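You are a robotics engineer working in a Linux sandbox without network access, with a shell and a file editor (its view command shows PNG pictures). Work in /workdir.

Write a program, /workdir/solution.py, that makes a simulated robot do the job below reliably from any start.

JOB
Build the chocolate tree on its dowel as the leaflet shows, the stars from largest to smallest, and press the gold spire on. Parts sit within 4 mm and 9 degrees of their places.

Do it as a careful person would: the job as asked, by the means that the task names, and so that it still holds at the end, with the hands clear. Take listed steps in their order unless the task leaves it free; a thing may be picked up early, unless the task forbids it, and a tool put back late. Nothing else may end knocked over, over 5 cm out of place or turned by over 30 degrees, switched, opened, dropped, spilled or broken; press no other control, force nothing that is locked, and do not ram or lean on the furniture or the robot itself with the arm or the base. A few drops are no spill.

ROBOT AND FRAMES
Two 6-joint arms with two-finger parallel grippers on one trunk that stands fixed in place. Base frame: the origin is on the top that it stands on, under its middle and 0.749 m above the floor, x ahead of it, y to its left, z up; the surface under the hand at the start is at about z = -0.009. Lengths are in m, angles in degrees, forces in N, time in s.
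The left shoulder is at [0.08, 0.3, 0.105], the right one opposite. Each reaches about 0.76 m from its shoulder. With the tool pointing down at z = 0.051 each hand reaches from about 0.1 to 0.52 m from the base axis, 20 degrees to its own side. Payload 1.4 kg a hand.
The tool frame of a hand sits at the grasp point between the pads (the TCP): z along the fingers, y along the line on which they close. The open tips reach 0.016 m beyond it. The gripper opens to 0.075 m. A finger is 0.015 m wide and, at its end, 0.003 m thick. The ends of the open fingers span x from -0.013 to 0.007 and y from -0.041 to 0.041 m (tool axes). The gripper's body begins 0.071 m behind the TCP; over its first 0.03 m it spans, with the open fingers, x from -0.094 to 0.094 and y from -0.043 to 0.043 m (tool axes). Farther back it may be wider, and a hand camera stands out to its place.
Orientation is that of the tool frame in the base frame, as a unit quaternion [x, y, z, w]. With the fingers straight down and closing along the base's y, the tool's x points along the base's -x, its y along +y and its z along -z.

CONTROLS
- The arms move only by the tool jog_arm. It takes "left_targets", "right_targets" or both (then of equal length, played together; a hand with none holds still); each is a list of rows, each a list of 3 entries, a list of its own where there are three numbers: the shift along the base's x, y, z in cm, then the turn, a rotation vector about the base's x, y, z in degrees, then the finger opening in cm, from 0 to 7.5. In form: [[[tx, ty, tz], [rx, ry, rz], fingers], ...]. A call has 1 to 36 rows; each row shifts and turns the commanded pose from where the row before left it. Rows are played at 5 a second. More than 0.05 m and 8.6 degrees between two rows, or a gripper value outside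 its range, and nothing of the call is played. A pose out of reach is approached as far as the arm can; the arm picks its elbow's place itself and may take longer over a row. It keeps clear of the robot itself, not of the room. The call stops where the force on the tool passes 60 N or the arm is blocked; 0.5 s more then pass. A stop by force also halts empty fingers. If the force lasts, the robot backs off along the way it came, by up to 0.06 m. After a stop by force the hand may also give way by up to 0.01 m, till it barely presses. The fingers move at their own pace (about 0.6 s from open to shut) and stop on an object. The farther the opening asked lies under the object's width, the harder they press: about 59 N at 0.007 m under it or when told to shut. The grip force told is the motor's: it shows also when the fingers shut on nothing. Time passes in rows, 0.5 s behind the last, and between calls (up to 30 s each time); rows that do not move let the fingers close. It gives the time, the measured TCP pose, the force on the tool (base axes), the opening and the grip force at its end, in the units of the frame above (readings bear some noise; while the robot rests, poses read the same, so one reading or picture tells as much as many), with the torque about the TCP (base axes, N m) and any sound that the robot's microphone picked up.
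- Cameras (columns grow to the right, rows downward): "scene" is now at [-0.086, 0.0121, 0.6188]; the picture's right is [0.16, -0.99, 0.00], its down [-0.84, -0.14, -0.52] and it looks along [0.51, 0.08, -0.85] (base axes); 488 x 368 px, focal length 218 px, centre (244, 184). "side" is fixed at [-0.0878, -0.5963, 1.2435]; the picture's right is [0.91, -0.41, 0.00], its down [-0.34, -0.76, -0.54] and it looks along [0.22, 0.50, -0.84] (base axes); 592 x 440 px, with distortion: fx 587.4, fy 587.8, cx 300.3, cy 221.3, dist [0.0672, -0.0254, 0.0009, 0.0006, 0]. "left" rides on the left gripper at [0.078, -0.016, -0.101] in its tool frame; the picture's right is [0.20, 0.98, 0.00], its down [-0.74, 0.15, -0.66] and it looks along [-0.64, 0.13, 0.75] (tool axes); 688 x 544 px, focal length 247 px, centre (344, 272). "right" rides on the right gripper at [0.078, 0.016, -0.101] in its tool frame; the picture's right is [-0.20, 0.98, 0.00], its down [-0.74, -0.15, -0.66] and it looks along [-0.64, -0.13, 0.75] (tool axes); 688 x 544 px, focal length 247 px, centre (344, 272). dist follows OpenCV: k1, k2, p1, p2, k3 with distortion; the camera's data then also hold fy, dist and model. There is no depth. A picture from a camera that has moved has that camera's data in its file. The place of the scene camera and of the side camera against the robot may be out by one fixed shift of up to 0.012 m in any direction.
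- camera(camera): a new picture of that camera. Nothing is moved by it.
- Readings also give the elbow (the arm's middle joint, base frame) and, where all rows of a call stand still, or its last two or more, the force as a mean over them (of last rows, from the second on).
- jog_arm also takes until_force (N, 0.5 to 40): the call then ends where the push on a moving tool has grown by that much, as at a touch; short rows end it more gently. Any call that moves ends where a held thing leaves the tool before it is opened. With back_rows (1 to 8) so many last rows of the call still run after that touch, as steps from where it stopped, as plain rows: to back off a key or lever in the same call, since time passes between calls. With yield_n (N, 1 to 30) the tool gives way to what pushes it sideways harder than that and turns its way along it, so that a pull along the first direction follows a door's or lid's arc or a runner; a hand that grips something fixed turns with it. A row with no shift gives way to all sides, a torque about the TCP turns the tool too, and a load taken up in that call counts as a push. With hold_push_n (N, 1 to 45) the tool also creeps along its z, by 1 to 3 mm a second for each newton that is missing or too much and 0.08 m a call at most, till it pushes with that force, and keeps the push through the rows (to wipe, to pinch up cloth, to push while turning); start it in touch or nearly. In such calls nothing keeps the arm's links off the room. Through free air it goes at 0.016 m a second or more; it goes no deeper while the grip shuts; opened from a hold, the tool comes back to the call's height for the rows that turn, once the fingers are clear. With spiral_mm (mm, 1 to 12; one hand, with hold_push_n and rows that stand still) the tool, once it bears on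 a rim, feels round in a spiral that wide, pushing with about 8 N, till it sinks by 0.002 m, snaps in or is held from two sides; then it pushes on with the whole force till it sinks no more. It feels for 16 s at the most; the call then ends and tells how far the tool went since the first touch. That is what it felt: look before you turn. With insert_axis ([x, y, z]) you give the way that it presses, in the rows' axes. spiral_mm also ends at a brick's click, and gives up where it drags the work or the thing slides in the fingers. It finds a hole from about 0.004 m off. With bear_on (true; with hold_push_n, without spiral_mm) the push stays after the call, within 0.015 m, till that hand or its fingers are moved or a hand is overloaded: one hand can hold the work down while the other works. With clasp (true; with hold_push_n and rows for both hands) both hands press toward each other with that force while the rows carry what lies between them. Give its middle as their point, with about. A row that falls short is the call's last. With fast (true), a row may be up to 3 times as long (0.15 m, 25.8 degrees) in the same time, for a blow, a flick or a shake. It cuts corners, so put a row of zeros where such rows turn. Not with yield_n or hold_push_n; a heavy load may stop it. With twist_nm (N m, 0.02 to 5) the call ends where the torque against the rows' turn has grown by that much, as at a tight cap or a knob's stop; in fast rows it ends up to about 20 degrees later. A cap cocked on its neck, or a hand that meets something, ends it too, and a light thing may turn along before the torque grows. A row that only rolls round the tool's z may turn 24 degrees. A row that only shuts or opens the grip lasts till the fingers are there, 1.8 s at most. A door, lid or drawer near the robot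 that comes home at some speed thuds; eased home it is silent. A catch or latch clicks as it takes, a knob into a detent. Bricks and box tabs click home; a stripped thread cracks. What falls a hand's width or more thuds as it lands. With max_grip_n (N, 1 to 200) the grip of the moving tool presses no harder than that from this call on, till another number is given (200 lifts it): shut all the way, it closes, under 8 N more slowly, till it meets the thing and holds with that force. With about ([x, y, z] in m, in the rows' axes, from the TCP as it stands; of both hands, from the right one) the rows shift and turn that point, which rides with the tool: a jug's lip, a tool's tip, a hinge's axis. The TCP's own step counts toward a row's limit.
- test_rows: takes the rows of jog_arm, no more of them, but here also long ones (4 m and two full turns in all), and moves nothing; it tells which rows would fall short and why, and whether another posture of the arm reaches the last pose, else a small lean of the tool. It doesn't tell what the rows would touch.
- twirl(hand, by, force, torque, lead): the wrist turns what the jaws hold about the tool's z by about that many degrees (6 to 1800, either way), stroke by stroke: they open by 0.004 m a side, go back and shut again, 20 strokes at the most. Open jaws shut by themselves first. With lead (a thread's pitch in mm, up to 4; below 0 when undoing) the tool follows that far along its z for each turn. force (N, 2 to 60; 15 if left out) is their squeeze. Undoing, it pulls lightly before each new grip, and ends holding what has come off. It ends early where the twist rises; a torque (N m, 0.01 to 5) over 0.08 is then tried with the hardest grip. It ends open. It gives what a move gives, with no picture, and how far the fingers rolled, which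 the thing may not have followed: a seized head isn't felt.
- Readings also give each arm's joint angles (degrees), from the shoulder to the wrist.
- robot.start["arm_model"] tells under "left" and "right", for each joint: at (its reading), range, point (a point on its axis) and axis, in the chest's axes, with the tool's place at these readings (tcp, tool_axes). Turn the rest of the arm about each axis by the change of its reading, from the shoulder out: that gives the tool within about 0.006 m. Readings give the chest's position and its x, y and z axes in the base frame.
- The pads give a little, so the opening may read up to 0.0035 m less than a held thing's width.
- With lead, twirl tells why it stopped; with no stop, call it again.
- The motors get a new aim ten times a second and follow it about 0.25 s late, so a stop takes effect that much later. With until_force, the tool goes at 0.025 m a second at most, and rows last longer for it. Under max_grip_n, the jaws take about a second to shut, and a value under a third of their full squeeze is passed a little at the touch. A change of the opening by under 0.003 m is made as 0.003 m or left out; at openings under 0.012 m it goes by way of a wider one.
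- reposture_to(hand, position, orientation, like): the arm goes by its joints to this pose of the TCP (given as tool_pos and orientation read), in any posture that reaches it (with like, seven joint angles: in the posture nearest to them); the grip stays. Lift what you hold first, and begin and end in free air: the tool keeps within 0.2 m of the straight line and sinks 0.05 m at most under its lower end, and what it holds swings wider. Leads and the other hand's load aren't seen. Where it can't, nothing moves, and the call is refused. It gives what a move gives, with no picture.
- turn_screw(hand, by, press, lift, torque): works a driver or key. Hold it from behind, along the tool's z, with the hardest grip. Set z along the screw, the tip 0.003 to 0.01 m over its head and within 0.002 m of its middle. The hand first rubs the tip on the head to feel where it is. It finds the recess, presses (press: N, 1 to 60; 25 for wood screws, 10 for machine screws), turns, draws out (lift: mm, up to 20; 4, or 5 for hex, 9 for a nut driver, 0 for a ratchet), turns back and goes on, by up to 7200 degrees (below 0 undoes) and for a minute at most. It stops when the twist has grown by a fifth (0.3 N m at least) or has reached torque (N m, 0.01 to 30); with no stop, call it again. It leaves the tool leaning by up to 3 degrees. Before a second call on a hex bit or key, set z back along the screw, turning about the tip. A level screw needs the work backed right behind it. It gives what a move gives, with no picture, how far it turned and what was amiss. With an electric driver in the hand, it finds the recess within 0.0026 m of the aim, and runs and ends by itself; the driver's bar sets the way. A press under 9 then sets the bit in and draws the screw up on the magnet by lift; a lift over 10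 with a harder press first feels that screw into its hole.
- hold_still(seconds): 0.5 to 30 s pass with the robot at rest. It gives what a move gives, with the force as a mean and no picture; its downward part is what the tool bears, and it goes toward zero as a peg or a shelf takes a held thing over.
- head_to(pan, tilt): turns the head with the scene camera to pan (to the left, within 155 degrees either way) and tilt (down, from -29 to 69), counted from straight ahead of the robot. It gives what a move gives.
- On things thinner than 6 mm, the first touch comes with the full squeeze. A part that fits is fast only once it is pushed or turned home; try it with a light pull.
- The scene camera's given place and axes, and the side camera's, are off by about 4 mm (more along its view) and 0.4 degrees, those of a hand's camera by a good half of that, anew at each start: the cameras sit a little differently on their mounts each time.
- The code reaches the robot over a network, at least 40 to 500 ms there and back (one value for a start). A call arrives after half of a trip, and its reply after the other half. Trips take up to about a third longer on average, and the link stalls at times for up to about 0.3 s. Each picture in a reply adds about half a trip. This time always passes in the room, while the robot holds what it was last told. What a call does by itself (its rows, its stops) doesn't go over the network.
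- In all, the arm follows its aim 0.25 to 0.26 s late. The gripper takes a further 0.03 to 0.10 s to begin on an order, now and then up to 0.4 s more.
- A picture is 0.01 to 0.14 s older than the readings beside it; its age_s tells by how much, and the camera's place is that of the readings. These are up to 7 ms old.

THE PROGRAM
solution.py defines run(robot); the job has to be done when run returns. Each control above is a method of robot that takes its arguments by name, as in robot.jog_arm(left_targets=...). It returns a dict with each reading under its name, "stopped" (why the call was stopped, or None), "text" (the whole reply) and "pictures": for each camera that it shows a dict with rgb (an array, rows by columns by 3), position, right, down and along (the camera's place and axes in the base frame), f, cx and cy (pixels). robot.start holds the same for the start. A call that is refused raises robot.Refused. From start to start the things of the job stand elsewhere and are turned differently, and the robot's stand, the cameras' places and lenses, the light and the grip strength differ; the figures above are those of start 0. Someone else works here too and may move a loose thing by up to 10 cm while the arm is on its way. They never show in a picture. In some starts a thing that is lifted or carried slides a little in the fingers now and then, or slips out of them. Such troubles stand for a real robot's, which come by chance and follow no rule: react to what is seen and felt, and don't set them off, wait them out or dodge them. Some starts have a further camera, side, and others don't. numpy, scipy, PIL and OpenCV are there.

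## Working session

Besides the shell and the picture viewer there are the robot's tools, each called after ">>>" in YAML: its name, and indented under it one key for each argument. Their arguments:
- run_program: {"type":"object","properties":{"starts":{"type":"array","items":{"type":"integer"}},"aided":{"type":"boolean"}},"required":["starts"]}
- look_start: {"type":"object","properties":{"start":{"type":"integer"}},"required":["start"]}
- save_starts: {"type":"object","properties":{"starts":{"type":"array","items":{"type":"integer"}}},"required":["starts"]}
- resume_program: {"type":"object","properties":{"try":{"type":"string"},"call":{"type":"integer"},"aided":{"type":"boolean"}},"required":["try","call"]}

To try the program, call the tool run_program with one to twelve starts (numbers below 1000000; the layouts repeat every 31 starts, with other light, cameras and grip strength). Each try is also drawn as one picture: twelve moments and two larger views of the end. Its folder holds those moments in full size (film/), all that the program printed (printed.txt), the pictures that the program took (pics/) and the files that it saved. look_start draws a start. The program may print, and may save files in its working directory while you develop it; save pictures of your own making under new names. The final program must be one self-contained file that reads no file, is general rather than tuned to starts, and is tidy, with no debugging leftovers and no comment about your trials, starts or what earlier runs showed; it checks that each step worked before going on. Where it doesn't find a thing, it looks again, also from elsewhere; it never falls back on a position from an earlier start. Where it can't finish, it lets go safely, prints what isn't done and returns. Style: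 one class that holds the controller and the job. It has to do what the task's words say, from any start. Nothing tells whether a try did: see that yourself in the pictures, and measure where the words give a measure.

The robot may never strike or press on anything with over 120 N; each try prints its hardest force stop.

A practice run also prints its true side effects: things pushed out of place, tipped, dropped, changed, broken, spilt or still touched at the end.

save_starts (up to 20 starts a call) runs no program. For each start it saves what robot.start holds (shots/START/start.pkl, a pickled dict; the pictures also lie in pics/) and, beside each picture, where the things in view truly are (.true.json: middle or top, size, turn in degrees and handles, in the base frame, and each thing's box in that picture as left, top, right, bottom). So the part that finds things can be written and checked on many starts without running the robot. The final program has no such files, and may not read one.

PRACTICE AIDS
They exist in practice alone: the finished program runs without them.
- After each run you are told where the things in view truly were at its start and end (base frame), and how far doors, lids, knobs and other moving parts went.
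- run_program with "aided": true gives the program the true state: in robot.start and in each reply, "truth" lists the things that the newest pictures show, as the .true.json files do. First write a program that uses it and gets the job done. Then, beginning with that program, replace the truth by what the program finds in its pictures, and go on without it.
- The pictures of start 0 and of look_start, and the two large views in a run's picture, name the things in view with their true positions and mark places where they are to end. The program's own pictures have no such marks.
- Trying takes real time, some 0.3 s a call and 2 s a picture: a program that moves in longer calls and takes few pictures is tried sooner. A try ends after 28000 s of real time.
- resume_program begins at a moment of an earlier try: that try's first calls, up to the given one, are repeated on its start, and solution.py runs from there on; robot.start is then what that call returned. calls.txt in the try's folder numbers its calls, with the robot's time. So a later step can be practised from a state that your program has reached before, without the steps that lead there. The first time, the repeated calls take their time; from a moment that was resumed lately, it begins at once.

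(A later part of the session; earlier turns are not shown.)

```bash
cd /workdir; cat src/b_mind.py
```

```text
class ChocolateTree:
    """The controller and the job."""

    CELL = 2 * MM
    GRID = vec(*np.meshgrid(np.arange(-0.06, 0.78, CELL), np.arange(-0.75, 0.75, CELL), indexing="ij"), 0)

    def __init__(self, robot):
        self.robot = robot
        self.rng = np.random.default_rng(1)
        self.state, self.cov = np.zeros(0), np.zeros((0, 0))
        self.table = self.unknowns([7 * MM], -4 * MM)
        self.head_shift = self.unknowns([5 * MM] * 3)
        self.head_mount = self.unknowns([3 * MM, 3 * MM, 5 * MM] + [0.4 * DEG] * 3)
        self.head_drift = self.unknowns([0.5 * MM] * 3 + [0.06 * DEG] * 3)
        self.arms = {name: self.new_arm(name, side) for name, side in (("left", 1), ("right", -1))}
        self.foot, self.leaflet = self.new_thing("foot"), self.new_thing("leaflet")
        self.parts = [self.new_thing(name) for name in ORDER]
        self.things = [self.foot, self.leaflet] + self.parts
        self.stack, self.snapped = [], False
        self.stand = [box((-58, 58), (-58, 58), (-20, 50)),
                      convex([vec(x + dx, y, z) for x, z in ((0, 0), (-0.14, 0.45))
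                              for dx in (-0.025, 0.025) for y in (-0.025, 0.025)])]
        self.plates = [box((18, 102), (y - 103, y + 103), (-20, 16)) for y in (-300, 300)]
        self.spots = self.GRID[::10, ::10].reshape(-1, 3)
        reach = np.min([norm((self.spots - arm_base(side))[:, :2]) for side in (1, -1)], 0)
        self.prospect = np.clip((0.72 - reach) / 0.15, 0, 1) * np.clip((0.7 - abs(self.spots[:, 1])) / 0.15, 0, 1)
        self.prospect *= self.spots[:, 0] > 0
        self.interest = self.prospect.copy()
        self.territory = [vec(x, y, 0) for x in (0.0, 0.45) for y in (-0.4, 0.4)]
        self.note(robot.start)

    # ------------------------------------------------------------ the filter

    def unknowns(self, sigmas, means=0.0):
        """Adds values to the filter; gives their slots."""
        slots = slice(len(self.state), len(self.state) + len(sigmas))
        self.state = np.r_[self.state, np.zeros(len(sigmas)) + means]
        self.cov = np.pad(self.cov, (0, len(sigmas)))
        self.cov[slots, slots] = np.diag(np.square(sigmas))
        return Record(at=slots, sigmas=np.array(sigmas))

    def new_arm(self, name, side):
        start = self.robot.start
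        read = frame(start[name + "_tool_pos"], Rotation.from_quat(start[name + "_orientation"]).as_matrix())
        q = arm_joints(side, read)
        return Record(
            name=name, side=side, q=q, aim=q, slack=np.zeros(6), opening=MAX_GAP, views=[], load=None,
            camera=inverse(read) @ picture_pose(start["pictures"][name]),
            base=self.unknowns([6 * MM, 5 * MM, 4 * MM, 0.3 * DEG, 0.4 * DEG, 0], [8 * MM, 0, 0, 0, -0.8 * DEG, 0]),
            zero=self.unknowns(np.array([1, 0.8, 1.2, 2, 2.5, 3]) * DEG, np.array([0, 0, 0, 1, 0, 0]) * DEG),
            sag=self.unknowns(np.array([0, 0.04, 0.08, 0.2, 0.3, 0.05]) * DEG,
                              np.array([0, 0.04, 0.03, 0.3, -0.4, 0]) * DEG),
            play=self.unknowns(np.full(6, 0.025 * DEG), np.array([0.13, 0.02, 0, 0, 0.04, 0.05]) * DEG),
            drift=self.unknowns(np.array([0.06, 0.05, 0.06, 0.12, 0.12, 0.12]) * DEG),
            mount=self.unknowns([2.8 * MM] * 3 + [0.3 * DEG] * 3))

    def new_thing(self, name):
        """Its holder is None until it is found, then the table, an arm or the foot."""
        return Record(name=name, shape=SHAPES[name], error=self.unknowns(np.zeros(6)), holder=None,
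                      rest=np.eye(4), misses=0, sightings=0)

    def fade(self, values, kept):
        """Lets passing errors be drawn anew, but for a share that is kept."""
        self.state[values.at] *= kept
        self.cov[values.at] *= kept
        self.cov[:, values.at] *= kept
        self.cov[values.at, values.at] += np.diag(values.sigmas ** 2 * (1 - kept ** 2))

    def loosen(self, thing, sigmas):
        self.cov[thing.error.at, thing.error.at] += np.diag(np.square(sigmas))

    def assign(self, thing, holder, rest, sigmas):
        """Starts a thing afresh at a pose in its holder's frame."""
        thing.holder, thing.rest, thing.misses = holder, rest, 0
        self.fade(thing.error, 0)
        self.loosen(thing, sigmas)

    def linearise(self, pose_of):
        """A pose that depends on the state, and how its own step changes with the state."""
        poses = pose_of(self.state + np.vstack([0 * self.state, 1e-6 * np.eye(len(self.state))]))
        return poses[0], to_step(inverse(poses[0]) @ poses[1:]).T / 1e-6

    def absorb(self, slopes, info, pull, floor):
        """The Kalman update for a measured step, given in information form."""
        cross = self.cov @ slopes.T
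        gain = cross @ np.linalg.inv(np.eye(6) + info @ (slopes @ cross + floor))
        self.state += gain @ pull
        self.cov -= gain @ info @ cross.T
        self.cov = (self.cov + self.cov.T) / 2

    # ------------------------------------------------------------ where things truly are

    def mounting(self, arm, state):
        return frame(arm_base(arm.side)) @ to_pose(state[..., arm.base.at]) @ frame(-arm_base(arm.side))

    def joint_errors(self, arm, q, state):
        return (state[..., arm.zero.at] + state[..., arm.sag.at] * weight_torques(arm.side, q)
                - state[..., arm.play.at] * arm.slack + state[..., arm.drift.at])

    def tool(self, arm, state=None, q=None):
        """The true pose of a tool, now or at other joint readings."""
        state, q = self.state if state is None else state, arm.q if q is None else q
        return self.mounting(arm, state) @ arm_chain(arm.side, q + self.joint_errors(arm, q, state))[2]

    def solve(self, arm, tool):
        """The joint readings at which a tool truly has a pose."""
        q = arm_joints(arm.side, inverse(self.mounting(arm, self.state)) @ tool)
        return q - self.joint_errors(arm, q - self.state[arm.zero.at], self.state)

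    def level(self):
        return self.state[self.table.at][0]

    def held_pose(self, thing, state=None):
        """The pose of a thing in its holder's frame."""
        error = (self.state if state is None else state)[..., thing.error.at]
        return frame(thing.rest[:3, 3] + error[..., :3], turn(error[..., 3:]) @ thing.rest[:3, :3])

    def pose(self, thing, state=None):
        state = self.state if state is None else state
        if thing.holder is self.table:
            carrier = frame(state[..., self.table.at] * UP)
        elif thing.holder is self.foot:
            carrier = self.pose(self.foot, state)
        else:
            carrier = self.tool(thing.holder, state)
        return carrier @ self.held_pose(thing, state)

    def eye(self, view, state):
        if view.arm is None:
            error = state[..., self.head_mount.at] + state[..., self.head_drift.at]
            return frame(state[..., self.head_shift.at]) @ view.pose @ to_pose(error)
        return self.tool(view.arm, state) @ view.arm.camera @ to_pose(state[..., view.arm.mount.at])

    def known(self):
        return [thing for thing in self.things if thing.holder is not None]

    def link_balls(self, arm, q):
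        """Balls that fill an arm from its base to its wrist, and their radii."""
        points = arm_chain(arm.side, q + self.state[arm.zero.at])[0]
        stations = np.r_[0, np.linspace(1, 2, 7), np.linspace(2, 3, 7)[1:], 3.5, 4]
        blend = np.maximum(0, 1 - abs(stations[:, None] - np.arange(6)))
        radii = np.array([52, 48, 42, 42, 42, 42, 48, 52, 50, 42, 40, 40, 42, 45, 42, 40]) * MM
        return apply(self.mounting(arm, self.state), blend @ points), radii

    # ------------------------------------------------------------ seeing

    def note(self, reply):
        self.reply = reply
        self.snapped |= "heard: snap" in reply["text"]
        for name, arm in self.arms.items():
            axes = Rotation.from_quat(reply[name + "_orientation"]).as_matrix()
            self.follow(arm, frame(reply[name + "_tool_pos"], axes))
            arm.gap = reply[name + "_finger_gap"]

    def follow(self, arm, read):
        q = arm_joints(arm.side, read)
        way = norm(q - arm.q)
        if way > 0.3 * DEG:
            self.fade(arm.drift, 0.9 * np.exp(-way / (30 * DEG)))
        arm.slack = np.clip(arm.slack + (q - arm.q) / (0.2 * DEG), -1, 1)
        arm.q = q

    def view_of(self, picture, arm):
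        pose = picture_pose(picture)
        if arm:
            self.follow(arm, pose @ inverse(arm.camera))
        else:
            self.fade(self.head_drift, 0)
        raw = picture["rgb"].astype(np.float32)
        image = cv2.GaussianBlur(raw, (0, 0), 0.7)
        view = Record(arm=arm, pose=pose, image=image, focal=picture["f"], size=np.array(raw.shape[1::-1]),
                      centre=np.array([picture["cx"], picture["cy"]]) - 0.5, fits={},
                      fine_field=edge_field(image, 5), field=edge_field(cv2.GaussianBlur(raw, (0, 0), 1.2), 7))
        if arm:
            uv = np.stack(np.meshgrid(*[np.arange(2, n, 4) for n in view.size]), -1)
            rays = vec(*np.moveaxis((uv - view.centre) / view.focal, -1, 0), 1).reshape(-1, 3)
            camera = arm.camera @ to_pose(self.state[arm.mount.at])
            hand = screened(self.hand(arm).pieces, apply(camera, rays), camera[:3, 3], 2 * MM)
            view.field *= cv2.resize(1 - hand.reshape(uv.shape[:2]).astype(np.float32), view.size)[..., None]
        view.wide_field = cv2.GaussianBlur(view.field, (0, 0), 1.5)
        return view

    @staticmethod
    def hand(arm):
        return gripper(round(arm.gap / MM * 5) / 5)

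    def occlusion(self, view, state, but=None):
        """A test for points in the camera's frame: does the robot or a known thing hide them?"""
        eye = self.eye(view, state)
        solids = [(t.shape.pieces, self.pose(t, state)) for t in self.known() if t is not but]
        solids += [(self.hand(arm).pieces, self.tool(arm, state)) for arm in self.arms.values()]
        solids = [(pieces, inverse(pose) @ eye) for pieces, pose in solids + [(self.stand + self.plates, np.eye(4))]]
        centres, radii = map(np.concatenate, zip(*[self.link_balls(a, a.q) for a in self.arms.values()]))

        def hidden(points):
            hit = passes_within(apply(eye, points), eye[:3, 3], centres, radii).any(1)
            for pieces, local in solids:
                grow = min(2 * norm(local[:3, 3]) / view.focal, 5 * MM)
                hit |= screened(pieces, apply(local, points), local[:3, 3], grow)
            return hit

        return hidden

    def match(self, view, thing, slack=np.zeros(6)):
        """Fits a thing where the filter expects it, with more slack in its pose if so asked."""
        pose, slopes = self.linearise(lambda x: inverse(self.eye(view, x)) @ self.pose(thing, x))
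        own = slopes[:, thing.error.at] * slack
        spread = slopes @ self.cov @ slopes.T + own @ own.T
        hidden = self.occlusion(view, self.state, thing)
        outline = trace(view, thing.shape, pose, hidden)
        if len(outline.uv) < 8:
            return None
        step = sweep(view, outline, pose, spread, self.rng)
        guess = self.state + self.cov @ slopes.T @ np.linalg.solve(spread + 1e-10 * np.eye(6), step)
        fit = fit_outline(view, thing.shape, pose, spread, step, self.occlusion(view, guess, thing))
        if fit:
            fit.slopes, fit.slack = slopes, slack
            fit.doubt = np.sqrt(((outline.slopes @ spread) * outline.slopes).sum(1).mean()) * pose[2, 3] / view.focal
        return fit

    def accept(self, view, thing, fit):
        self.loosen(thing, fit.slack)
        bent = np.repeat([0.05 * MM + 0.06 * norm(fit.step[:3]), 0.03 * DEG + 0.06 * norm(fit.step[3:])], 3)
        self.absorb(fit.slopes, fit.info, fit.pull, np.diag(bent ** 2))
        thing.misses, thing.sightings = 0, thing.sightings + 1
        view.fits[id(thing)] = fit

    def track(self, view, thing):
        """Updates the filter with a thing in a picture; counts a miss if it should be seen and isn't."""
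        fit = self.match(view, thing)
        if fit is None:
            return
        needed = 0.5 + 2 / len(fit.outline.uv) + min(0.1, 15 * fit.doubt) + 0.1 * (1 - fit.outline.shown)
        if fit.doubt > 8 * MM and thing.shape.radius < 25 * MM:
            return
        if fit.quality > needed and fit.surprise < 25:
            return self.accept(view, thing, fit)
        if fit.doubt > 4 * MM or fit.outline.shown < 0.4 or len(fit.outline.uv) < 14:
            return
        if thing.holder is self.table:
            slack = looseness(5 * MM, 6 * DEG, 0, 0)
        elif thing.holder is self.foot:
            slack = looseness(0.3 * MM, 8 * DEG, MM, DEG)
        else:
            slack = np.array([2.5 * MM, 0.5 * MM, 2.5 * MM, 2 * DEG, 6 * DEG, 2 * DEG])
        loose = self.match(view, thing, slack)
        if loose and loose.quality > max(needed + 0.1, fit.quality + 0.1 * (fit.surprise < 25)):
            self.accept(view, thing, loose)
        elif fit.quality < 0.4 and fit.outline.shown > 0.6:
            thing.misses += 1

    def calibrate_mount(self, view):
        """Fits the open fingers, which tells how the hand camera sits."""
        arm = view.arm
        pose, slopes = self.linearise(lambda x: inverse(arm.camera @ to_pose(x[..., arm.mount.at])))
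        shape = solid(self.hand(arm).edges, [])
        spread = slopes @ self.cov @ slopes.T
        field = edge_field(cv2.GaussianBlur(view.image, (0, 0), 1.0), 7)
        bare = Record(**{**vars(view), "field": field, "wide_field": cv2.GaussianBlur(field, (0, 0), 1.5)})
        fit = fit_outline(view, shape, pose, spread, sweep(bare, trace(view, shape, pose), pose, spread, self.rng))
        if fit and fit.quality > 0.6:
            self.absorb(slopes, fit.info, fit.pull, np.diag([0.4 * MM] * 3 + [0.2 * DEG] * 3) ** 2)
        return fit

    def study(self, view):
        """Follows every known thing in a picture, those most easily told apart first."""
        eye = self.eye(view, self.state)

        def prominence(thing):
            way = middle(thing.name, self.pose(thing)) - eye[:3, 3]
            return min(thing.shape.radius, 0.05) / norm(way) * (0.3 + abs(way[2]) / norm(way))

        for thing in sorted(self.known(), key=prominence, reverse=True):
            if thing is not self.leaflet and prominence(thing) * view.focal > 3:
                self.track(view, thing)
        for thing in self.known():
            if thing.holder is self.table and thing.misses > min(thing.sightings - 1, 1):
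                self.forget(thing)

    def forget(self, thing):
        """Gives a thing up as lost, to be looked for around its last place first."""
        away = norm((self.spots - self.pose(thing)[:3, 3])[:, :2])
        self.interest = np.maximum(self.interest, self.prospect * 0.05 + np.exp(-(away / 0.13) ** 2))
        thing.holder, thing.sightings = None, 0

    def identify(self, view, place, radius, tint, hidden):
        """The best fitting kind of thing for a patch on the table: its quality, name and pose."""
        (light, red, yellow), gold = np.median(tint, 0), np.percentile(tint[:, 2], 80)
        dark = light < -0.15 and red + yellow > 0.02
        likely = {name: dark and 0.5 < radius / (notch * MM) < 1.6 for name, (_, notch) in STARS.items()}
        likely.update(foot=radius > 40 * MM and red > 0.04, trunk=dark and radius < 35 * MM,
                      ring=radius < 24 * MM and light > -0.3 and red + yellow < 0.45,
                      spire=radius < 26 * MM and gold > 0.4)
        camera = inverse(self.eye(view, self.state)) @ frame(self.level() * UP)
        trials = []
        for name in filter(likely.get, likely):
            yaws = np.arange(0, 60, 10) if name in STARS else np.arange(0, 360, 15) if name == "spire" else [0]
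            scatter = {"foot": 10, "spire": 6}.get(name, 3.5) * MM
            shifts = vec(*np.meshgrid(*[np.linspace(-3, 3, 9 if scatter < 5 * MM else 15) * scatter] * 2), 0)
            shifts = shifts.reshape(-1, 3)
            for yaw in yaws:
                pose = camera @ lying(name, place, yaw * DEG)
                outline = trace(view, SHAPES[name], pose, spacing=3.0)
                if len(outline.uv) > 5:
                    uv = pixels(view, apply(pose, outline.place) + (shifts @ camera[:3, :3].T)[:, None])
                    score = agreement(view.field, uv, outline.normals) @ outline.weight / outline.weight.sum()
                    trials.append((score.max(), name, lying(name, place + shifts[score.argmax()], yaw * DEG)))
        best = (0, None, None)
        for score, name, rest in sorted(trials, key=lambda trial: -trial[0])[:5]:
            if score < 0.3:
                break
            ways = np.kron(np.eye(2), rest[:3, :3].T) * looseness(3 * MM, 8 * DEG, MM, 0)
            fit = fit_outline(view, SHAPES[name], camera @ rest, ways @ ways.T, np.zeros(6), hidden)
            if fit and fit.outline.shown > 0.6:
                rest = rest @ to_pose(fit.step)
                merit = fit.quality - 0.3 * np.average(np.minimum(abs(fit.miss), 1), weights=fit.outline.weight)
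                if merit > best[0]:
                    best = (merit, name, lying(name, middle(name, rest) * [1, 1, 0], yaw_of(name, rest)))
        return best

    def discover(self, view):
        """Looks over the table in a picture for the things that aren't known."""
        eye = self.eye(view, self.state)
        cells = apply(inverse(eye), self.GRID + (self.level() + 8 * MM) * UP)
        uv, far = pixels(view, cells), norm(cells)
        steep = eye[2, 3] / far
        valid = in_picture(view, uv) & (steep > 0.42) & (cells[..., 2] > 0.03) & (far < 4.6 * MM * view.focal)
        hidden = self.occlusion(view, self.state)
        free = valid[::2, ::2].copy()
        free[free] = ~hidden(cells[::2, ::2][free])
        valid &= np.kron(free, np.ones((2, 2), bool))[:len(valid), :valid.shape[1]]
        if valid[::8, ::8].sum() < 20:
            return []
        plain = ndimage.minimum_filter(valid, 15) & (far < 1.8 * MM * view.focal) & (steep > 0.55)
        self.interest[plain[::10, ::10].ravel()] *= 0.25
        tint = tint_map(view, uv, valid)
        finds = []
        for (i, j), radius in blobs(tint, valid):
            patch = tint[max(i - 4, 0):i + 5, max(j - 4, 0):j + 5].reshape(-1, 3)
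            finds.append(self.identify(view, self.GRID[i, j], radius * self.CELL, patch, hidden)
                         + (self.GRID[i, j], radius, np.median(patch, 0)))
        for merit, name, rest, *_ in sorted(finds, key=lambda find: -find[0]):
            thing = next((t for t in self.things if t.name == name and t.holder is None), None)
            if merit > 0.5 and thing and self.vacant(name, rest):
                self.assign(thing, self.table, rest, looseness(6 * MM, 8 * DEG * (name in STARS or name == "spire")))
                fit = self.match(view, thing)
                if fit and fit.quality > 0.55:
                    self.accept(view, thing, fit)
                    self.territory.append(rest[:3, 3])
                else:
                    thing.holder = None
        return finds

    def vacant(self, name, rest):
        """Whether no known part or foot lies where a thing would."""
        return all(norm((middle(name, rest) - middle(t.name, self.pose(t)))[:2])
                   > 0.55 * (SHAPES[name].radius + t.shape.radius)
                   for t in self.known() if t.holder is self.table and t is not self.leaflet)

    def locate(self, view, thing):
        """Searches a whole picture for the foot or the leaflet; tells whether it was found."""
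        eye = self.eye(view, self.state)
        if thing is self.foot:
            places, turns = self.GRID[30:360:3, 100:-100:3].reshape(-1, 3), np.zeros(1)
        else:
            places, turns = self.GRID[200::5, ::5].reshape(-1, 3), np.arange(-50, 51, 4) * DEG
        yaws = (heading_of(places - eye[:3, 3]) - np.pi / 2)[:, None] + turns
        rests = frame(places[:, None], turn(yaws[..., None] * UP)).reshape(-1, 4, 4)
        camera = inverse(eye) @ frame(self.level() * UP)
        scores = rank_poses(view, thing.shape, camera @ rests, vec(0, -0.45, 0.6))
        fits = []
        for _ in range(6):
            rest = rests[scores.argmax()]
            scores[norm(rests[:, :3, 3] - rest[:3, 3]) < 20 * MM] = -1
            self.assign(thing, self.table, rest, looseness(6 * MM, 2 * DEG * (thing is self.leaflet), 0, 0))
            fit = self.match(view, thing)
            if fit and fit.outline.shown > 0.3:
                fits.append((fit.quality * (0.7 + 0.3 * fit.outline.shown), rest, fit))
        merit, rest, fit = max(fits, key=lambda f: f[0], default=(0, None, None))
        if merit < (0.62 if thing is self.foot else 0.55):
            thing.holder = None
            return False
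        thing.rest = rest
        self.accept(view, thing, fit)
        return True

    def sureness(self, view):
        """The uncertainty of a camera's direction."""
        slopes = self.linearise(lambda x: self.eye(view, x))[1][3:]
        return np.sqrt(np.trace(slopes @ self.cov @ slopes.T))
```

```bash
cd /workdir; cat src/c_move.py src/d_plan.py
```

```text
    def look(self, arm):
        """Takes and studies a picture of a hand camera."""
        view = self.view_of(self.robot.camera(camera=arm.name)["pictures"][arm.name], arm)
        if len(arm.views) < 3 and arm.gap > 60 * MM and arm.load is None:
            self.calibrate_mount(view)
        arm.views.append(arm.q)
        self.study(view)
        if len(self.known()) < len(self.things) and self.sureness(view) < 1.2 * DEG:
            self.discover(view)
        return view

    def overview(self, thing):
        """Finds the foot or the leaflet with the head camera, turning the head until it does."""
        for pan, tilt in ((0, 52), (25, 42), (-25, 50), (10, 62), (45, 50)):
            self.note(self.robot.head_to(pan=pan, tilt=tilt))
            if self.locate(self.view_of(self.robot.camera(camera="scene")["pictures"]["scene"], None), thing):
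                return True
        return False

    # ------------------------------------------------------------ keeping clear

    def other(self, arm):
        return next(a for a in self.arms.values() if a is not arm)

    def balls(self, arm, q, opening, load=None):
        """Balls round an arm's links, hand and load, for a batch of joint readings."""
        local = gripper(round(opening / MM)).balls
        if load is not None:
            rim = load.shape.edges[::len(load.shape.edges) // 50, :3]
            local = np.r_[local, np.c_[apply(self.held_pose(load), rim), np.full(len(rim), 2 * MM)]]
        links, radii = self.link_balls(arm, q)
        return np.concatenate([links, apply(self.tool(arm, q=q), local[:, :3])], -2), np.r_[radii, local[:, 3]]

    def clearance(self, arm, q, opening, load=None, but=(), table=True, far=0.06):
        """The room round an arm at each of a batch of joint readings, up to far."""
        centres, radii = self.balls(arm, q, opening, load)
        body, body_radii = centres[:, :5], radii[:5]
        centres, radii = centres[:, 6:], radii[6:]
        room = np.full(centres.shape[:2], far)
        if table:
            room = np.minimum(room, centres[..., 2] - radii - self.level())
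        fence = ConvexHull(np.array(self.territory)[:, :2]).equations
        room = np.minimum(room, 0.15 - (centres[..., :2] @ fence[:, :2].T + fence[:, 2]).max(-1) - radii)
        solids = [(t.shape.pieces, self.pose(t), 12 * MM * (t is self.leaflet)) for t in self.known()
                  if t is not load and not any(t is b for b in but)]
        for pieces, pose, doubt in solids + [(self.stand, np.eye(4), 6 * MM), (self.plates, np.eye(4), 6 * MM)]:
            local = apply(inverse(pose), centres)
            for piece in pieces:
                near = norm(local - piece.centre) < piece.radius + radii + far
                depth = (local[near] @ piece.planes[:, :3].T + piece.planes[:, 3]).max(-1)
                depth -= doubt + np.broadcast_to(radii, near.shape)[near]
                if pieces is self.plates:
                    # Their place is known only roughly, and a part may lie right beside them.
                    depth = np.maximum(depth, 4 * MM + depth / 8)
                room[near] = np.minimum(room[near], depth)
        own = norm(centres[:, 10:, None] - body[:, None]) - radii[10:, None] - body_radii
        mate = self.other(arm)
        others, other_radii = self.balls(mate, mate.q, mate.opening)
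        bulky = other_radii > 8 * MM
        across = np.sqrt(np.maximum((centres ** 2).sum(-1)[..., None] - 2 * centres @ others[bulky].T
                                    + (others[bulky] ** 2).sum(-1), 0)) - radii[:, None] - other_radii[bulky]
        return np.min([room.min(1), own.min((1, 2)) - 5 * MM, across.min((1, 2)) - 20 * MM], 0)

    def vias(self, arm, ends, wildness, count=200):
        """Random joint readings between two others, raised and drawn in, the nearest to both first."""
        rng = self.rng
        blend = np.clip(rng.uniform(-0.5, 1.5, (count, 1)), 0, 1)
        tools = self.tool(arm, q=ends[0] + blend * (ends[1] - ends[0]))
        inward = (arm_base(arm.side) - tools[:, :3, 3]) * [1, 1, 0]
        places = tools[:, :3, 3] + inward * rng.uniform(-0.3 * wildness, 0.65, (count, 1))
        places[:, 2] = np.minimum(places[:, 2] + rng.uniform(-0.1, 0.3, count), 0.33 + 0.1 * wildness)
        spin, tip = wildness * rng.normal(size=(2, count, 1)) * 0.5
        vias = self.solve(arm, frame(places, turn(spin * UP) @ tools[:, :3, :3] @ turn(tip * vec(0, 1, 0))))
        vias[:, 0] += wildness * rng.normal(size=count) * 0.3
        vias = vias[(joint_room(vias) > 4 * DEG) & (abs(vias[:, 4] - np.pi / 2) < 65 * DEG)]
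        return vias[np.argsort(joint_distance(vias[:, None], ends).sum(1))]

    def route(self, arm, goal):
        """Joint readings to pass through on a clear way to a goal, found by growing a tree from each end."""
        ends = np.array([arm.q, goal])
        spare = self.clearance(arm, ends, arm.opening, arm.load) - 3 * MM

        def clear(q):
            needed = np.minimum((spare + 0.08 * joint_distance(q[:, None], ends)).min(1), margin)
            return self.clearance(arm, q, arm.opening, arm.load, far=margin + 0.03) >= needed

        def advance(a, b):
            """How far a straight way is clear, and whether that is all of it."""
            way = np.linspace(a, b, int(joint_distance(a, b) / (12 * MM)) + 3)
            blocked = np.flatnonzero(~clear(way))
            return (way[max(blocked[0] - 2, 0)], False) if len(blocked) else (b, True)

        def grow(tree, via):
            """Adds a branch towards a via; a tree holds the whole way to each of its nodes."""
            branch = min(tree, key=lambda way: joint_distance(way[-1], via))
            node, there = advance(branch[-1], via)
            tree.append(branch + [node])
            return there

        trees = [[ends[0]]], [[ends[1]]]
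        for wildness, margin in ((0.3, 24 * MM), (0.7, 22 * MM), (1, 17 * MM), (1, 13 * MM), (1.3, 10 * MM)):
            margin += 16 * MM * (len(arm.views) < 4)
            vias = np.r_[ends[1:], self.vias(arm, ends, wildness)]
            for k, via in enumerate(vias[clear(vias)][:50]):
                first, second = trees[::1 if k % 2 == 0 else -1]
                grow(first, via)
                if grow(second, first[-1][-1]):
                    path, stops = trees[0][-1] + trees[1][-1][-2::-1], [0]
                    while stops[-1] < len(path) - 1:
                        stops.append(next(i for i in range(len(path) - 1, 0, -1)
                                          if i == stops[-1] + 1 or advance(path[stops[-1]], path[i])[1]))
                    return np.array(path)[stops[1:]]
        raise RuntimeError(f"no clear way for the {arm.name} arm")

    # ------------------------------------------------------------ moving

    def rows(self, arm, aims):
        poses = arm_chain(arm.side, np.vstack([arm.aim, aims]))[2]
        shifts = np.diff(poses[:, :3, 3], axis=0) * 100
        turns = turn_vector(poses[1:, :3, :3] @ np.swapaxes(poses[:-1, :3, :3], 1, 2)) / DEG
        return [[s.tolist(), t.tolist(), min(arm.opening * 100, 7.5)] for s, t in zip(shifts, turns)]

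    def drive(self, arm, aims, **options):
        """Plays joint aims as rows; raises if the arm is stopped or loses its load."""
        for chunk in np.array_split(aims, (len(aims) - 1) // 36 + 1):
            reply = self.robot.jog_arm(**{arm.name + "_targets": self.rows(arm, chunk)}, **options)
            self.note(reply)
            trouble = reply["stopped"] or ("out of reach" in reply["text"] and "a pose was out of reach")
            arm.aim = arm.q if trouble else chunk[-1]
            if arm.load is not None and arm.opening == 0 and arm.gap < arm.held_gap - 8 * MM:
                name = arm.load.name
                self.forget(arm.load)
                arm.load = None
                raise RuntimeError(f"the {name} slipped out of the fingers")
            if trouble:
                raise RuntimeError(f"the {arm.name} arm was stopped: {trouble}")

    def paced(self, arm, start, goal, stride):
        """Joint aims from a start to a goal, eased in and out, the tool going a stride a row at most."""
        poses = arm_chain(arm.side, np.linspace(start, goal, 21))[2]
        steps = to_step(inverse(poses[:-1]) @ poses[1:])
        count = int(32 * max(norm(steps[:, :3]).max() / stride, norm(steps[:, 3:]).max() / (8 * DEG))) + 1
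        return start + np.outer(eased(count), goal - start)

    def travel(self, arm, tool):
        """Takes a tool to a pose by a clear way."""
        goal = self.solve(arm, tool)
        if joint_room(goal) < DEG:
            raise RuntimeError(f"a pose is out of the {arm.name} arm's reach")
        stops = np.vstack([arm.aim, self.route(arm, goal)])
        legs = []
        for a, b in zip(stops, stops[1:]):
            room = self.clearance(arm, np.linspace(a, b, 12)[2:-2], arm.opening, arm.load).min()
            legs.append(self.paced(arm, a, b, np.clip(1.3 * room, 15 * MM, 32 * MM if arm.load else 45 * MM)))
        aims = np.vstack([np.vstack([leg, leg[-1]]) for leg in legs])
        trial = self.rows(arm, aims[::-(len(aims) // 36 + 1)][::-1])
        if "fall short" in self.robot.test_rows(**{arm.name + "_targets": trial})["text"]:
            raise RuntimeError(f"the {arm.name} arm can't follow its way")
        self.drive(arm, aims)

    def glide(self, arm, tool, stride=15 * MM):
        """Takes a tool straight to a pose nearby, keeping the lead that its aim has."""
        start = self.tool(arm)
        step = to_step(inverse(start) @ tool)
        count = int(1.6 * max(norm(step[:3]) / stride, norm(step[3:]) / (5 * DEG))) + 1
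        way = self.solve(arm, start @ to_pose(np.outer(eased(count), step)))
        if joint_room(way).min() < min(0, joint_room(arm.q)):
            raise RuntimeError(f"a pose is out of the {arm.name} arm's reach")
        aims = way + np.clip(arm.aim - arm.q, -1.5 * DEG, 1.5 * DEG)
        self.drive(arm, np.vstack([aims, aims[-1]]))

    def settle(self, arm, tool, tolerance=0.6 * MM, point=np.zeros(3), tries=5):
        """Corrects the aim by the readings until a point of the tool rests where it should."""
        target = apply(tool, point[None])[0]
        for _ in range(tries):
            now = self.tool(arm)
            askew = norm(to_step(inverse(now) @ tool)[3:]) > 0.7 * DEG
            if norm(apply(now, point[None])[0] - target) < tolerance and not askew:
                return
            axes = (tool if askew else now)[:3, :3]
            change = self.solve(arm, frame(target - axes @ point, axes)) - arm.q
            self.drive(arm, [arm.aim + 0.75 * np.clip(change, -2 * DEG, 2 * DEG)])

    def fingers(self, arm, opening, **options):
        arm.opening = min(opening, MAX_GAP)
        self.drive(arm, [arm.aim] * 2, **options)

    def park(self, arm):
        """Folds an arm back over its own side, away from the tree."""
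        headings = arm.side * np.array([15, 35, 55, -5]) * DEG
        tools = frame(arm_base(arm.side) * [1, 1, 0] + 0.2 * bearing(headings) + 0.29 * UP,
                      attitude(headings, 45 * DEG))
        if self.foot.holder is not None:
            away = norm((tools[:, :3, 3] - self.pose(self.foot)[:3, 3])[:, :2])
            tools = tools[np.argsort(-np.minimum(away, 0.25), kind="stable")]
        if norm(self.tool(arm)[:3, 3] - tools[0, :3, 3]) > 30 * MM:
            self.travel(arm, tools[0])

    # ------------------------------------------------------------ looking round

    def viewpoints(self, arm, targets, distances, tilts=(-10, 50), count=900):
        """Random clear tool poses whose camera has one of the targets in the open part of its picture."""
        rng = self.rng
        targets = targets[rng.integers(len(targets), size=count)]
        headings = heading_of(targets - arm_base(arm.side)) + rng.normal(size=count) * 40 * DEG
        axes = attitude(headings, rng.uniform(*tilts, count) * DEG) @ arm.camera[:3, :3]
        rays = vec(rng.uniform(-0.6, 0.6, count), rng.uniform(-0.75, -0.25, count), 1)
        rays *= (rng.uniform(*distances, count) / norm(rays))[:, None]
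        tools = frame(targets - (axes @ rays[..., None])[..., 0], axes) @ inverse(arm.camera)
        q = self.solve(arm, tools)
        fine = np.flatnonzero((joint_room(q) > 8 * DEG) & (tools[:, 2, 3] > 0.11))[:250]
        fine = fine[self.clearance(arm, q[fine], arm.opening, arm.load) > 50 * MM] if len(fine) else fine
        return tools[fine], q[fine]

    @staticmethod
    def in_sight(arm, tools, points, farthest):
        """For each tool pose and point, whether the hand camera would see it past the gripper."""
        seen = apply(inverse(tools @ arm.camera), points)
        u, v = np.moveaxis(seen[..., :2] / np.maximum(seen[..., 2:], MM), -1, 0)
        return (abs(u) < 1.25) & (abs(v) < 1) & ((v < -0.2) | (abs(u) > 0.8)) & (norm(seen) < farthest)

    def visit(self, arm, tools, scores):
        """Goes to the best of some poses that can be reached; tells whether there was one."""
        for k in np.argsort(-scores)[:4]:
            try:
                self.travel(arm, tools[k])
                return True
            except RuntimeError:
                if norm(arm.aim - arm.q) == 0:
                    self.park(arm)
        return False

    def survey_options(self, arm):
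        """Views for an arm, rated by the unsearched table and the landmarks they show, and by novelty."""
        chances = self.interest / self.interest.sum()
        marks = np.array([middle(t.name, self.pose(t)) for t in self.known() if t is not self.leaflet])
        new = len(arm.views) < 2 and self.foot.holder is not None
        targets = self.pose(self.foot)[None, :3, 3] + 0.05 * UP if new else np.r_[
            self.spots[self.rng.choice(len(chances), 30, p=chances)], marks]
        tools, q = self.viewpoints(arm, targets, (0.2, 0.38), (-10, 40))
        eyes = (tools @ arm.camera)[:, None, :3, 3]
        shown = self.in_sight(arm, tools, self.spots, 0.44) & (eyes[..., 2] > 0.58 * norm(eyes - self.spots))
        novelty = np.min([norm((q - past) * [0.5, 0.7, 0.7, 1, 1, 0.7]) for past in arm.views + [arm.q]], 0)
        scores = np.sqrt(self.in_sight(arm, tools, marks, 0.4).sum(1)) * (0.3 + np.minimum(novelty, 1))
        if len(self.known()) < len(self.things):
            scores = 0.3 * scores + 6 * (shown @ chances) * (scores > 0 if len(arm.views) < 5 else 1)
        return Record(arm=arm, tools=tools, scores=scores, shown=shown)

    def survey(self, options):
        if not self.visit(options.arm, options.tools, options.scores):
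            return
        self.interest[options.shown[options.scores.argmax()]] *= 0.4
        self.look(options.arm)

    def search(self, wanted, most=14):
        """Looks over the table from ever new places until wanted() gives what it is after."""
        for _ in range(most):
            if wanted():
                break
            options = max(map(self.survey_options, self.arms.values()), key=lambda o: o.scores.max(initial=-1))
            self.park(self.other(options.arm))
            self.survey(options)
        return wanted()

    def inspect(self, arm, thing, tries=3):
        """Looks at a thing from new places; gives its fit once it is seen."""
        for _ in range(tries):
            if thing.holder is None:
                return None
            target = middle(thing.name, self.pose(thing))[None]
            tools, q = self.viewpoints(arm, target, (0.16, 0.3), (0, 60))
            down = (tools @ arm.camera)[:, :3, 3] - target
            scores = np.minimum(norm(q - arm.q), 0.6) - 2 * norm(down) - 2 * abs(down[:, 2] / norm(down) - 0.6)
            if self.visit(arm, tools, scores) and id(thing) in (view := self.look(arm)).fits:
                return view.fits[id(thing)]
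        return None

    def watch(self, arm):
        """Sets the free arm's camera on the dowel's tip from the side; gives that arm if it could."""
        mate, tip = self.other(arm), self.dowel(DOWEL_TOP)
        tools, q = self.viewpoints(mate, tip[None], (0.2, 0.42), (30, 75))
        sight = (tools @ mate.camera)[:, :3, 3] - tip
        tool = self.tool(arm)
        ahead = np.cross(tool[:3, 1], UP)
        scores = (norm(np.cross(sight, ahead)[:, 2:]) - 0.5 * abs(sight[:, 2]) + 0.2 * sight @ ahead) / norm(sight)
        scores -= 2 * norm(sight) + 0.1 * norm(q - mate.q)
        apart = norm((tools[:, :3, 3] - tip)[:, :2]) > 0.14
        return mate if self.visit(mate, tools[apart], scores[apart]) else None

    # ------------------------------------------------------------ planning

    def dowel(self, height):
        return self.pose(self.foot)[:3, 3] + height * UP

    def seat(self):
        """The height above the table at which the next part comes to rest."""
        return FOOT_TOP + sum(part.shape.height for part in self.stack)

    def due_yaw(self, name):
        """The yaw at which the next star has its tips over the notches of the one below."""
        yaws = np.array([yaw_of(t.name, self.pose(t)) for t in self.stack if t.name in STARS])
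        if name not in STARS or not len(yaws):
            return None
        yaws = yaws + 30 * DEG * np.arange(len(yaws), 0, -1)
        return yaws[-1] + wrap(yaws - yaws[-1], 60 * DEG).mean() / 2

    def burden(self, arm, tools, opening, but, offsets, least=2 * MM):
        """How awkward a batch of tool poses is, shifted by each offset; infinite where one can't be had."""
        q = np.array([self.solve(arm, moved(tools, offset)) for offset in offsets])
        spare = joint_room(q).min(0)
        cost = np.where(spare > 3 * DEG, np.maximum(0, 1 - spare / (18 * DEG)) ** 2 * 3, np.inf)
        cost += 0.3 * (q[0, :, 4] - np.pi / 2) ** 2 + 0.1 * q[0, :, 5] ** 2
        fine = np.isfinite(cost)
        if fine.any():
            room = self.clearance(arm, q[[0, -1]][:, fine].reshape(-1, 6), opening, None, but, False, 15 * MM)
            room = room.reshape(2, -1).min(0)
            cost[fine] += np.where(room > least, 3 * (1 - room / (15 * MM)) ** 2, np.inf)
        return cost

    def grips(self, part, pose, hover=HOVER):
        """Every way to take a part that lies at a pose, with its cost."""
        tilts = np.arange(-35, 51, 5) * DEG
        headings, tilts = (a.ravel() for a in np.meshgrid(grip_headings(part.name, pose), tilts))
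        tools = grip_pose(part.name, pose, self.level(), headings, tilts)
        helds = inverse(tools) @ pose
        skews = abs(helds[:, 1, 2])
        ways = []
        for arm in self.arms.values():
            costs = self.burden(arm, tools, open_width(part.name), [part], [0 * UP, hover * UP]) + 12 * skews
            costs += (np.minimum(tilts + 15 * DEG, 0) / (20 * DEG)) ** 2
            ways += [Record(arm=arm, heading=headings[k], tilt=tilts[k], held=helds[k], skew=skews[k],
                            hover=hover, cost=costs[k], spots=[]) for k in np.flatnonzero(np.isfinite(costs))]
        return ways

    def lowest(self, part, held):
        """How far down the dowel a part that is held so can be brought."""
        return DOWEL_TOP - 4 * MM if part.name == "spire" else max(self.seat(), DOWEL_TOP - headroom(held))

    def threading(self, arm, part, held):
        """The cost of threading a part that an arm holds so, and the best headings at the tip and below."""
        tilt, lowest = upright_tilt(held), self.lowest(part, held)
        fall = lowest - self.seat()
        if tilt < -5 * DEG or fall > (3 * MM if part.name in STARS else 75 * MM):
            return np.inf, 0, 0
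        headings, yaw = np.arange(-180, 180, 10) * DEG, self.due_yaw(part.name)
        if yaw is not None:
            headings += heading_of(np.cross(upright_pose(held, UP, 0.0, yaw)[:3, 1], UP))

        def costs(height, rise):
            return self.burden(arm, upright_pose(held, self.dowel(height), headings), grip_width(part.name),
                               [part, self.foot] + self.stack, [0 * UP, rise * UP], 8 * MM)

        top, way = costs(DOWEL_TOP - 7 * MM, APPROACH + 7 * MM), DOWEL_TOP - lowest
        middle_way, bottom = costs(lowest + way / 3, way / 3), costs(lowest, way / 3)
        ends = np.arange(0, 36, 1 if yaw is None else 6)[:, None]
        twists = np.array([0, -2, 2, -4, 4, -6, 6])[:1 if way < 20 * MM else None]
        total = (top[(ends + twists) % 36] + middle_way[(ends + twists // 2) % 36] / 2 + bottom[ends]) / 2.5
        total += abs(twists) * 0.3
        end, twist = np.unravel_index(total.argmin(), total.shape)
        comfort = (tilt - (85 if part.name == "spire" else 35) * DEG) / (25 * DEG)
        heading = headings[ends[end, 0]]
        return total.min() + (fall / 0.04) ** 2 + comfort ** 2, heading + twists[twist] * 10 * DEG, heading

    def direct(self, part, pose, known):
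        """The cheapest way to take a part from a pose and thread it; known keeps threadings once worked out."""
        best = Record(cost=np.inf)
        for way in self.grips(part, pose):
            if way.skew > 0.15:
                continue
            key = way.arm.name, round(upright_tilt(way.held) / DEG)
            if key not in known:
                known[key] = self.threading(way.arm, part, way.held)[0]
            way.cost += known[key]
            best = min(best, way, key=lambda w: w.cost)
        return best

    def free_spots(self, part):
        """Places between the things where a part can lie in the open, the roomiest in the middle first."""
        spots = self.spots[(abs(self.spots[:, 1]) < 0.42) & (abs(self.spots[:, 0] - 0.33) < 0.19)]
        room = np.full(len(spots), 0.06 + part.shape.radius)
        for thing in self.known():
            if thing is not part and thing.holder is self.table:
                local = apply(inverse(self.pose(thing)), spots + (self.level() + 8 * MM) * UP)
                for piece in thing.shape.pieces:
                    room = np.minimum(room, (local @ piece.planes[:, :3].T + piece.planes[:, 3]).max(1))
        room -= max(part.shape.radius, part.shape.height / 2)
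        order = np.argsort(0.12 * norm(spots - [0.33, 0, 0]) - room + self.rng.uniform(0, 0.03, len(spots)))
        return spots[order[room[order] > 15 * MM]]

    def relay(self, arm, part, held, spot, known):
        """The cost of putting a held part down on a spot to thread it from there, and the best heading."""
        headings = np.arange(-180, 180, 20) * DEG
        tools = resting_pose(part.name, held, spot + self.level() * UP, headings)
        costs = self.burden(arm, tools, open_width(part.name), [part], [0 * UP, HOVER * UP], 6 * MM)
        order = np.argsort(costs)[:1 if part.name in ("ring", "trunk") else 18:2]
        return min(((costs[k] / 2 + min(self.direct(part, tools[k] @ held, known).cost, 50), headings[k])
                    for k in order[np.isfinite(costs[order])]), default=(np.inf, 0))

    def plan(self, part):
        """How to get a part onto the dowel: a grip, with a spot to put it down first where that helps."""
        known = {}
        best = self.direct(part, self.pose(part), known)
        if best.cost < DETOUR + 1.5:
            return best
        grips = self.grips(part, self.pose(part))
        if min([way.cost for way in grips], default=np.inf) > 6:
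            grips += self.grips(part, self.pose(part), 0.6 * HOVER)
        grips.sort(key=lambda way: way.cost + (way.tilt - 25 * DEG) ** 2)
        for count, spot in enumerate(self.free_spots(part)[:60] if grips else []):
            if count > 10 and best.cost < 20:
                break
            way = grips[min(int(self.rng.exponential(count / 3)), len(grips) - 1)]
            cost = DETOUR + way.cost + self.relay(way.arm, part, way.held, spot, known)[0]
            if cost < best.cost:
                best = Record(**{**vars(way), "cost": cost, "spots": [spot]})
        if best.cost == np.inf:
            raise RuntimeError(f"no way was found to bring the {part.name} to the dowel")
        return best

    def tree_grip(self, part, floor, push=0.0):
        """The best way to take the top part of the tree from the side, for a push down if one is given."""
        pose = self.pose(part)
        headings = grip_headings(part.name, pose) if part.name in STARS else np.arange(0, 360, 6) * DEG
        headings, tilts = (a.ravel() for a in np.meshgrid(headings, np.arange(10, 71, 3) * DEG))
        tools = grip_pose(part.name, pose, floor, headings, tilts)
        ways = []
        for arm in self.arms.values():
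            costs = self.burden(arm, tools, open_width(part.name), [part, self.foot] + self.stack,
                                [0 * UP, standoff(headings)], 8 * MM)
            q = self.solve(arm, tools)
            lead = push * press_lead(arm.side, q)
            costs += (abs(lead).max(1) ** 2 + norm(lead) ** 2) / (12 * DEG) ** 2 + (tilts - 35 * DEG) ** 2
            costs += np.maximum(0, DEG - joint_room(q + lead)) / DEG
            costs += self.rng.uniform(0, 0.3, len(costs))
            k = costs.argmin()
            ways.append(Record(arm=arm, heading=headings[k], tilt=tilts[k], cost=costs[k], lead=lead[k]))
        best = min(ways, key=lambda way: way.cost)
        if best.cost == np.inf:
            raise RuntimeError(f"the {part.name} on the tree is out of reach")
        return best
```

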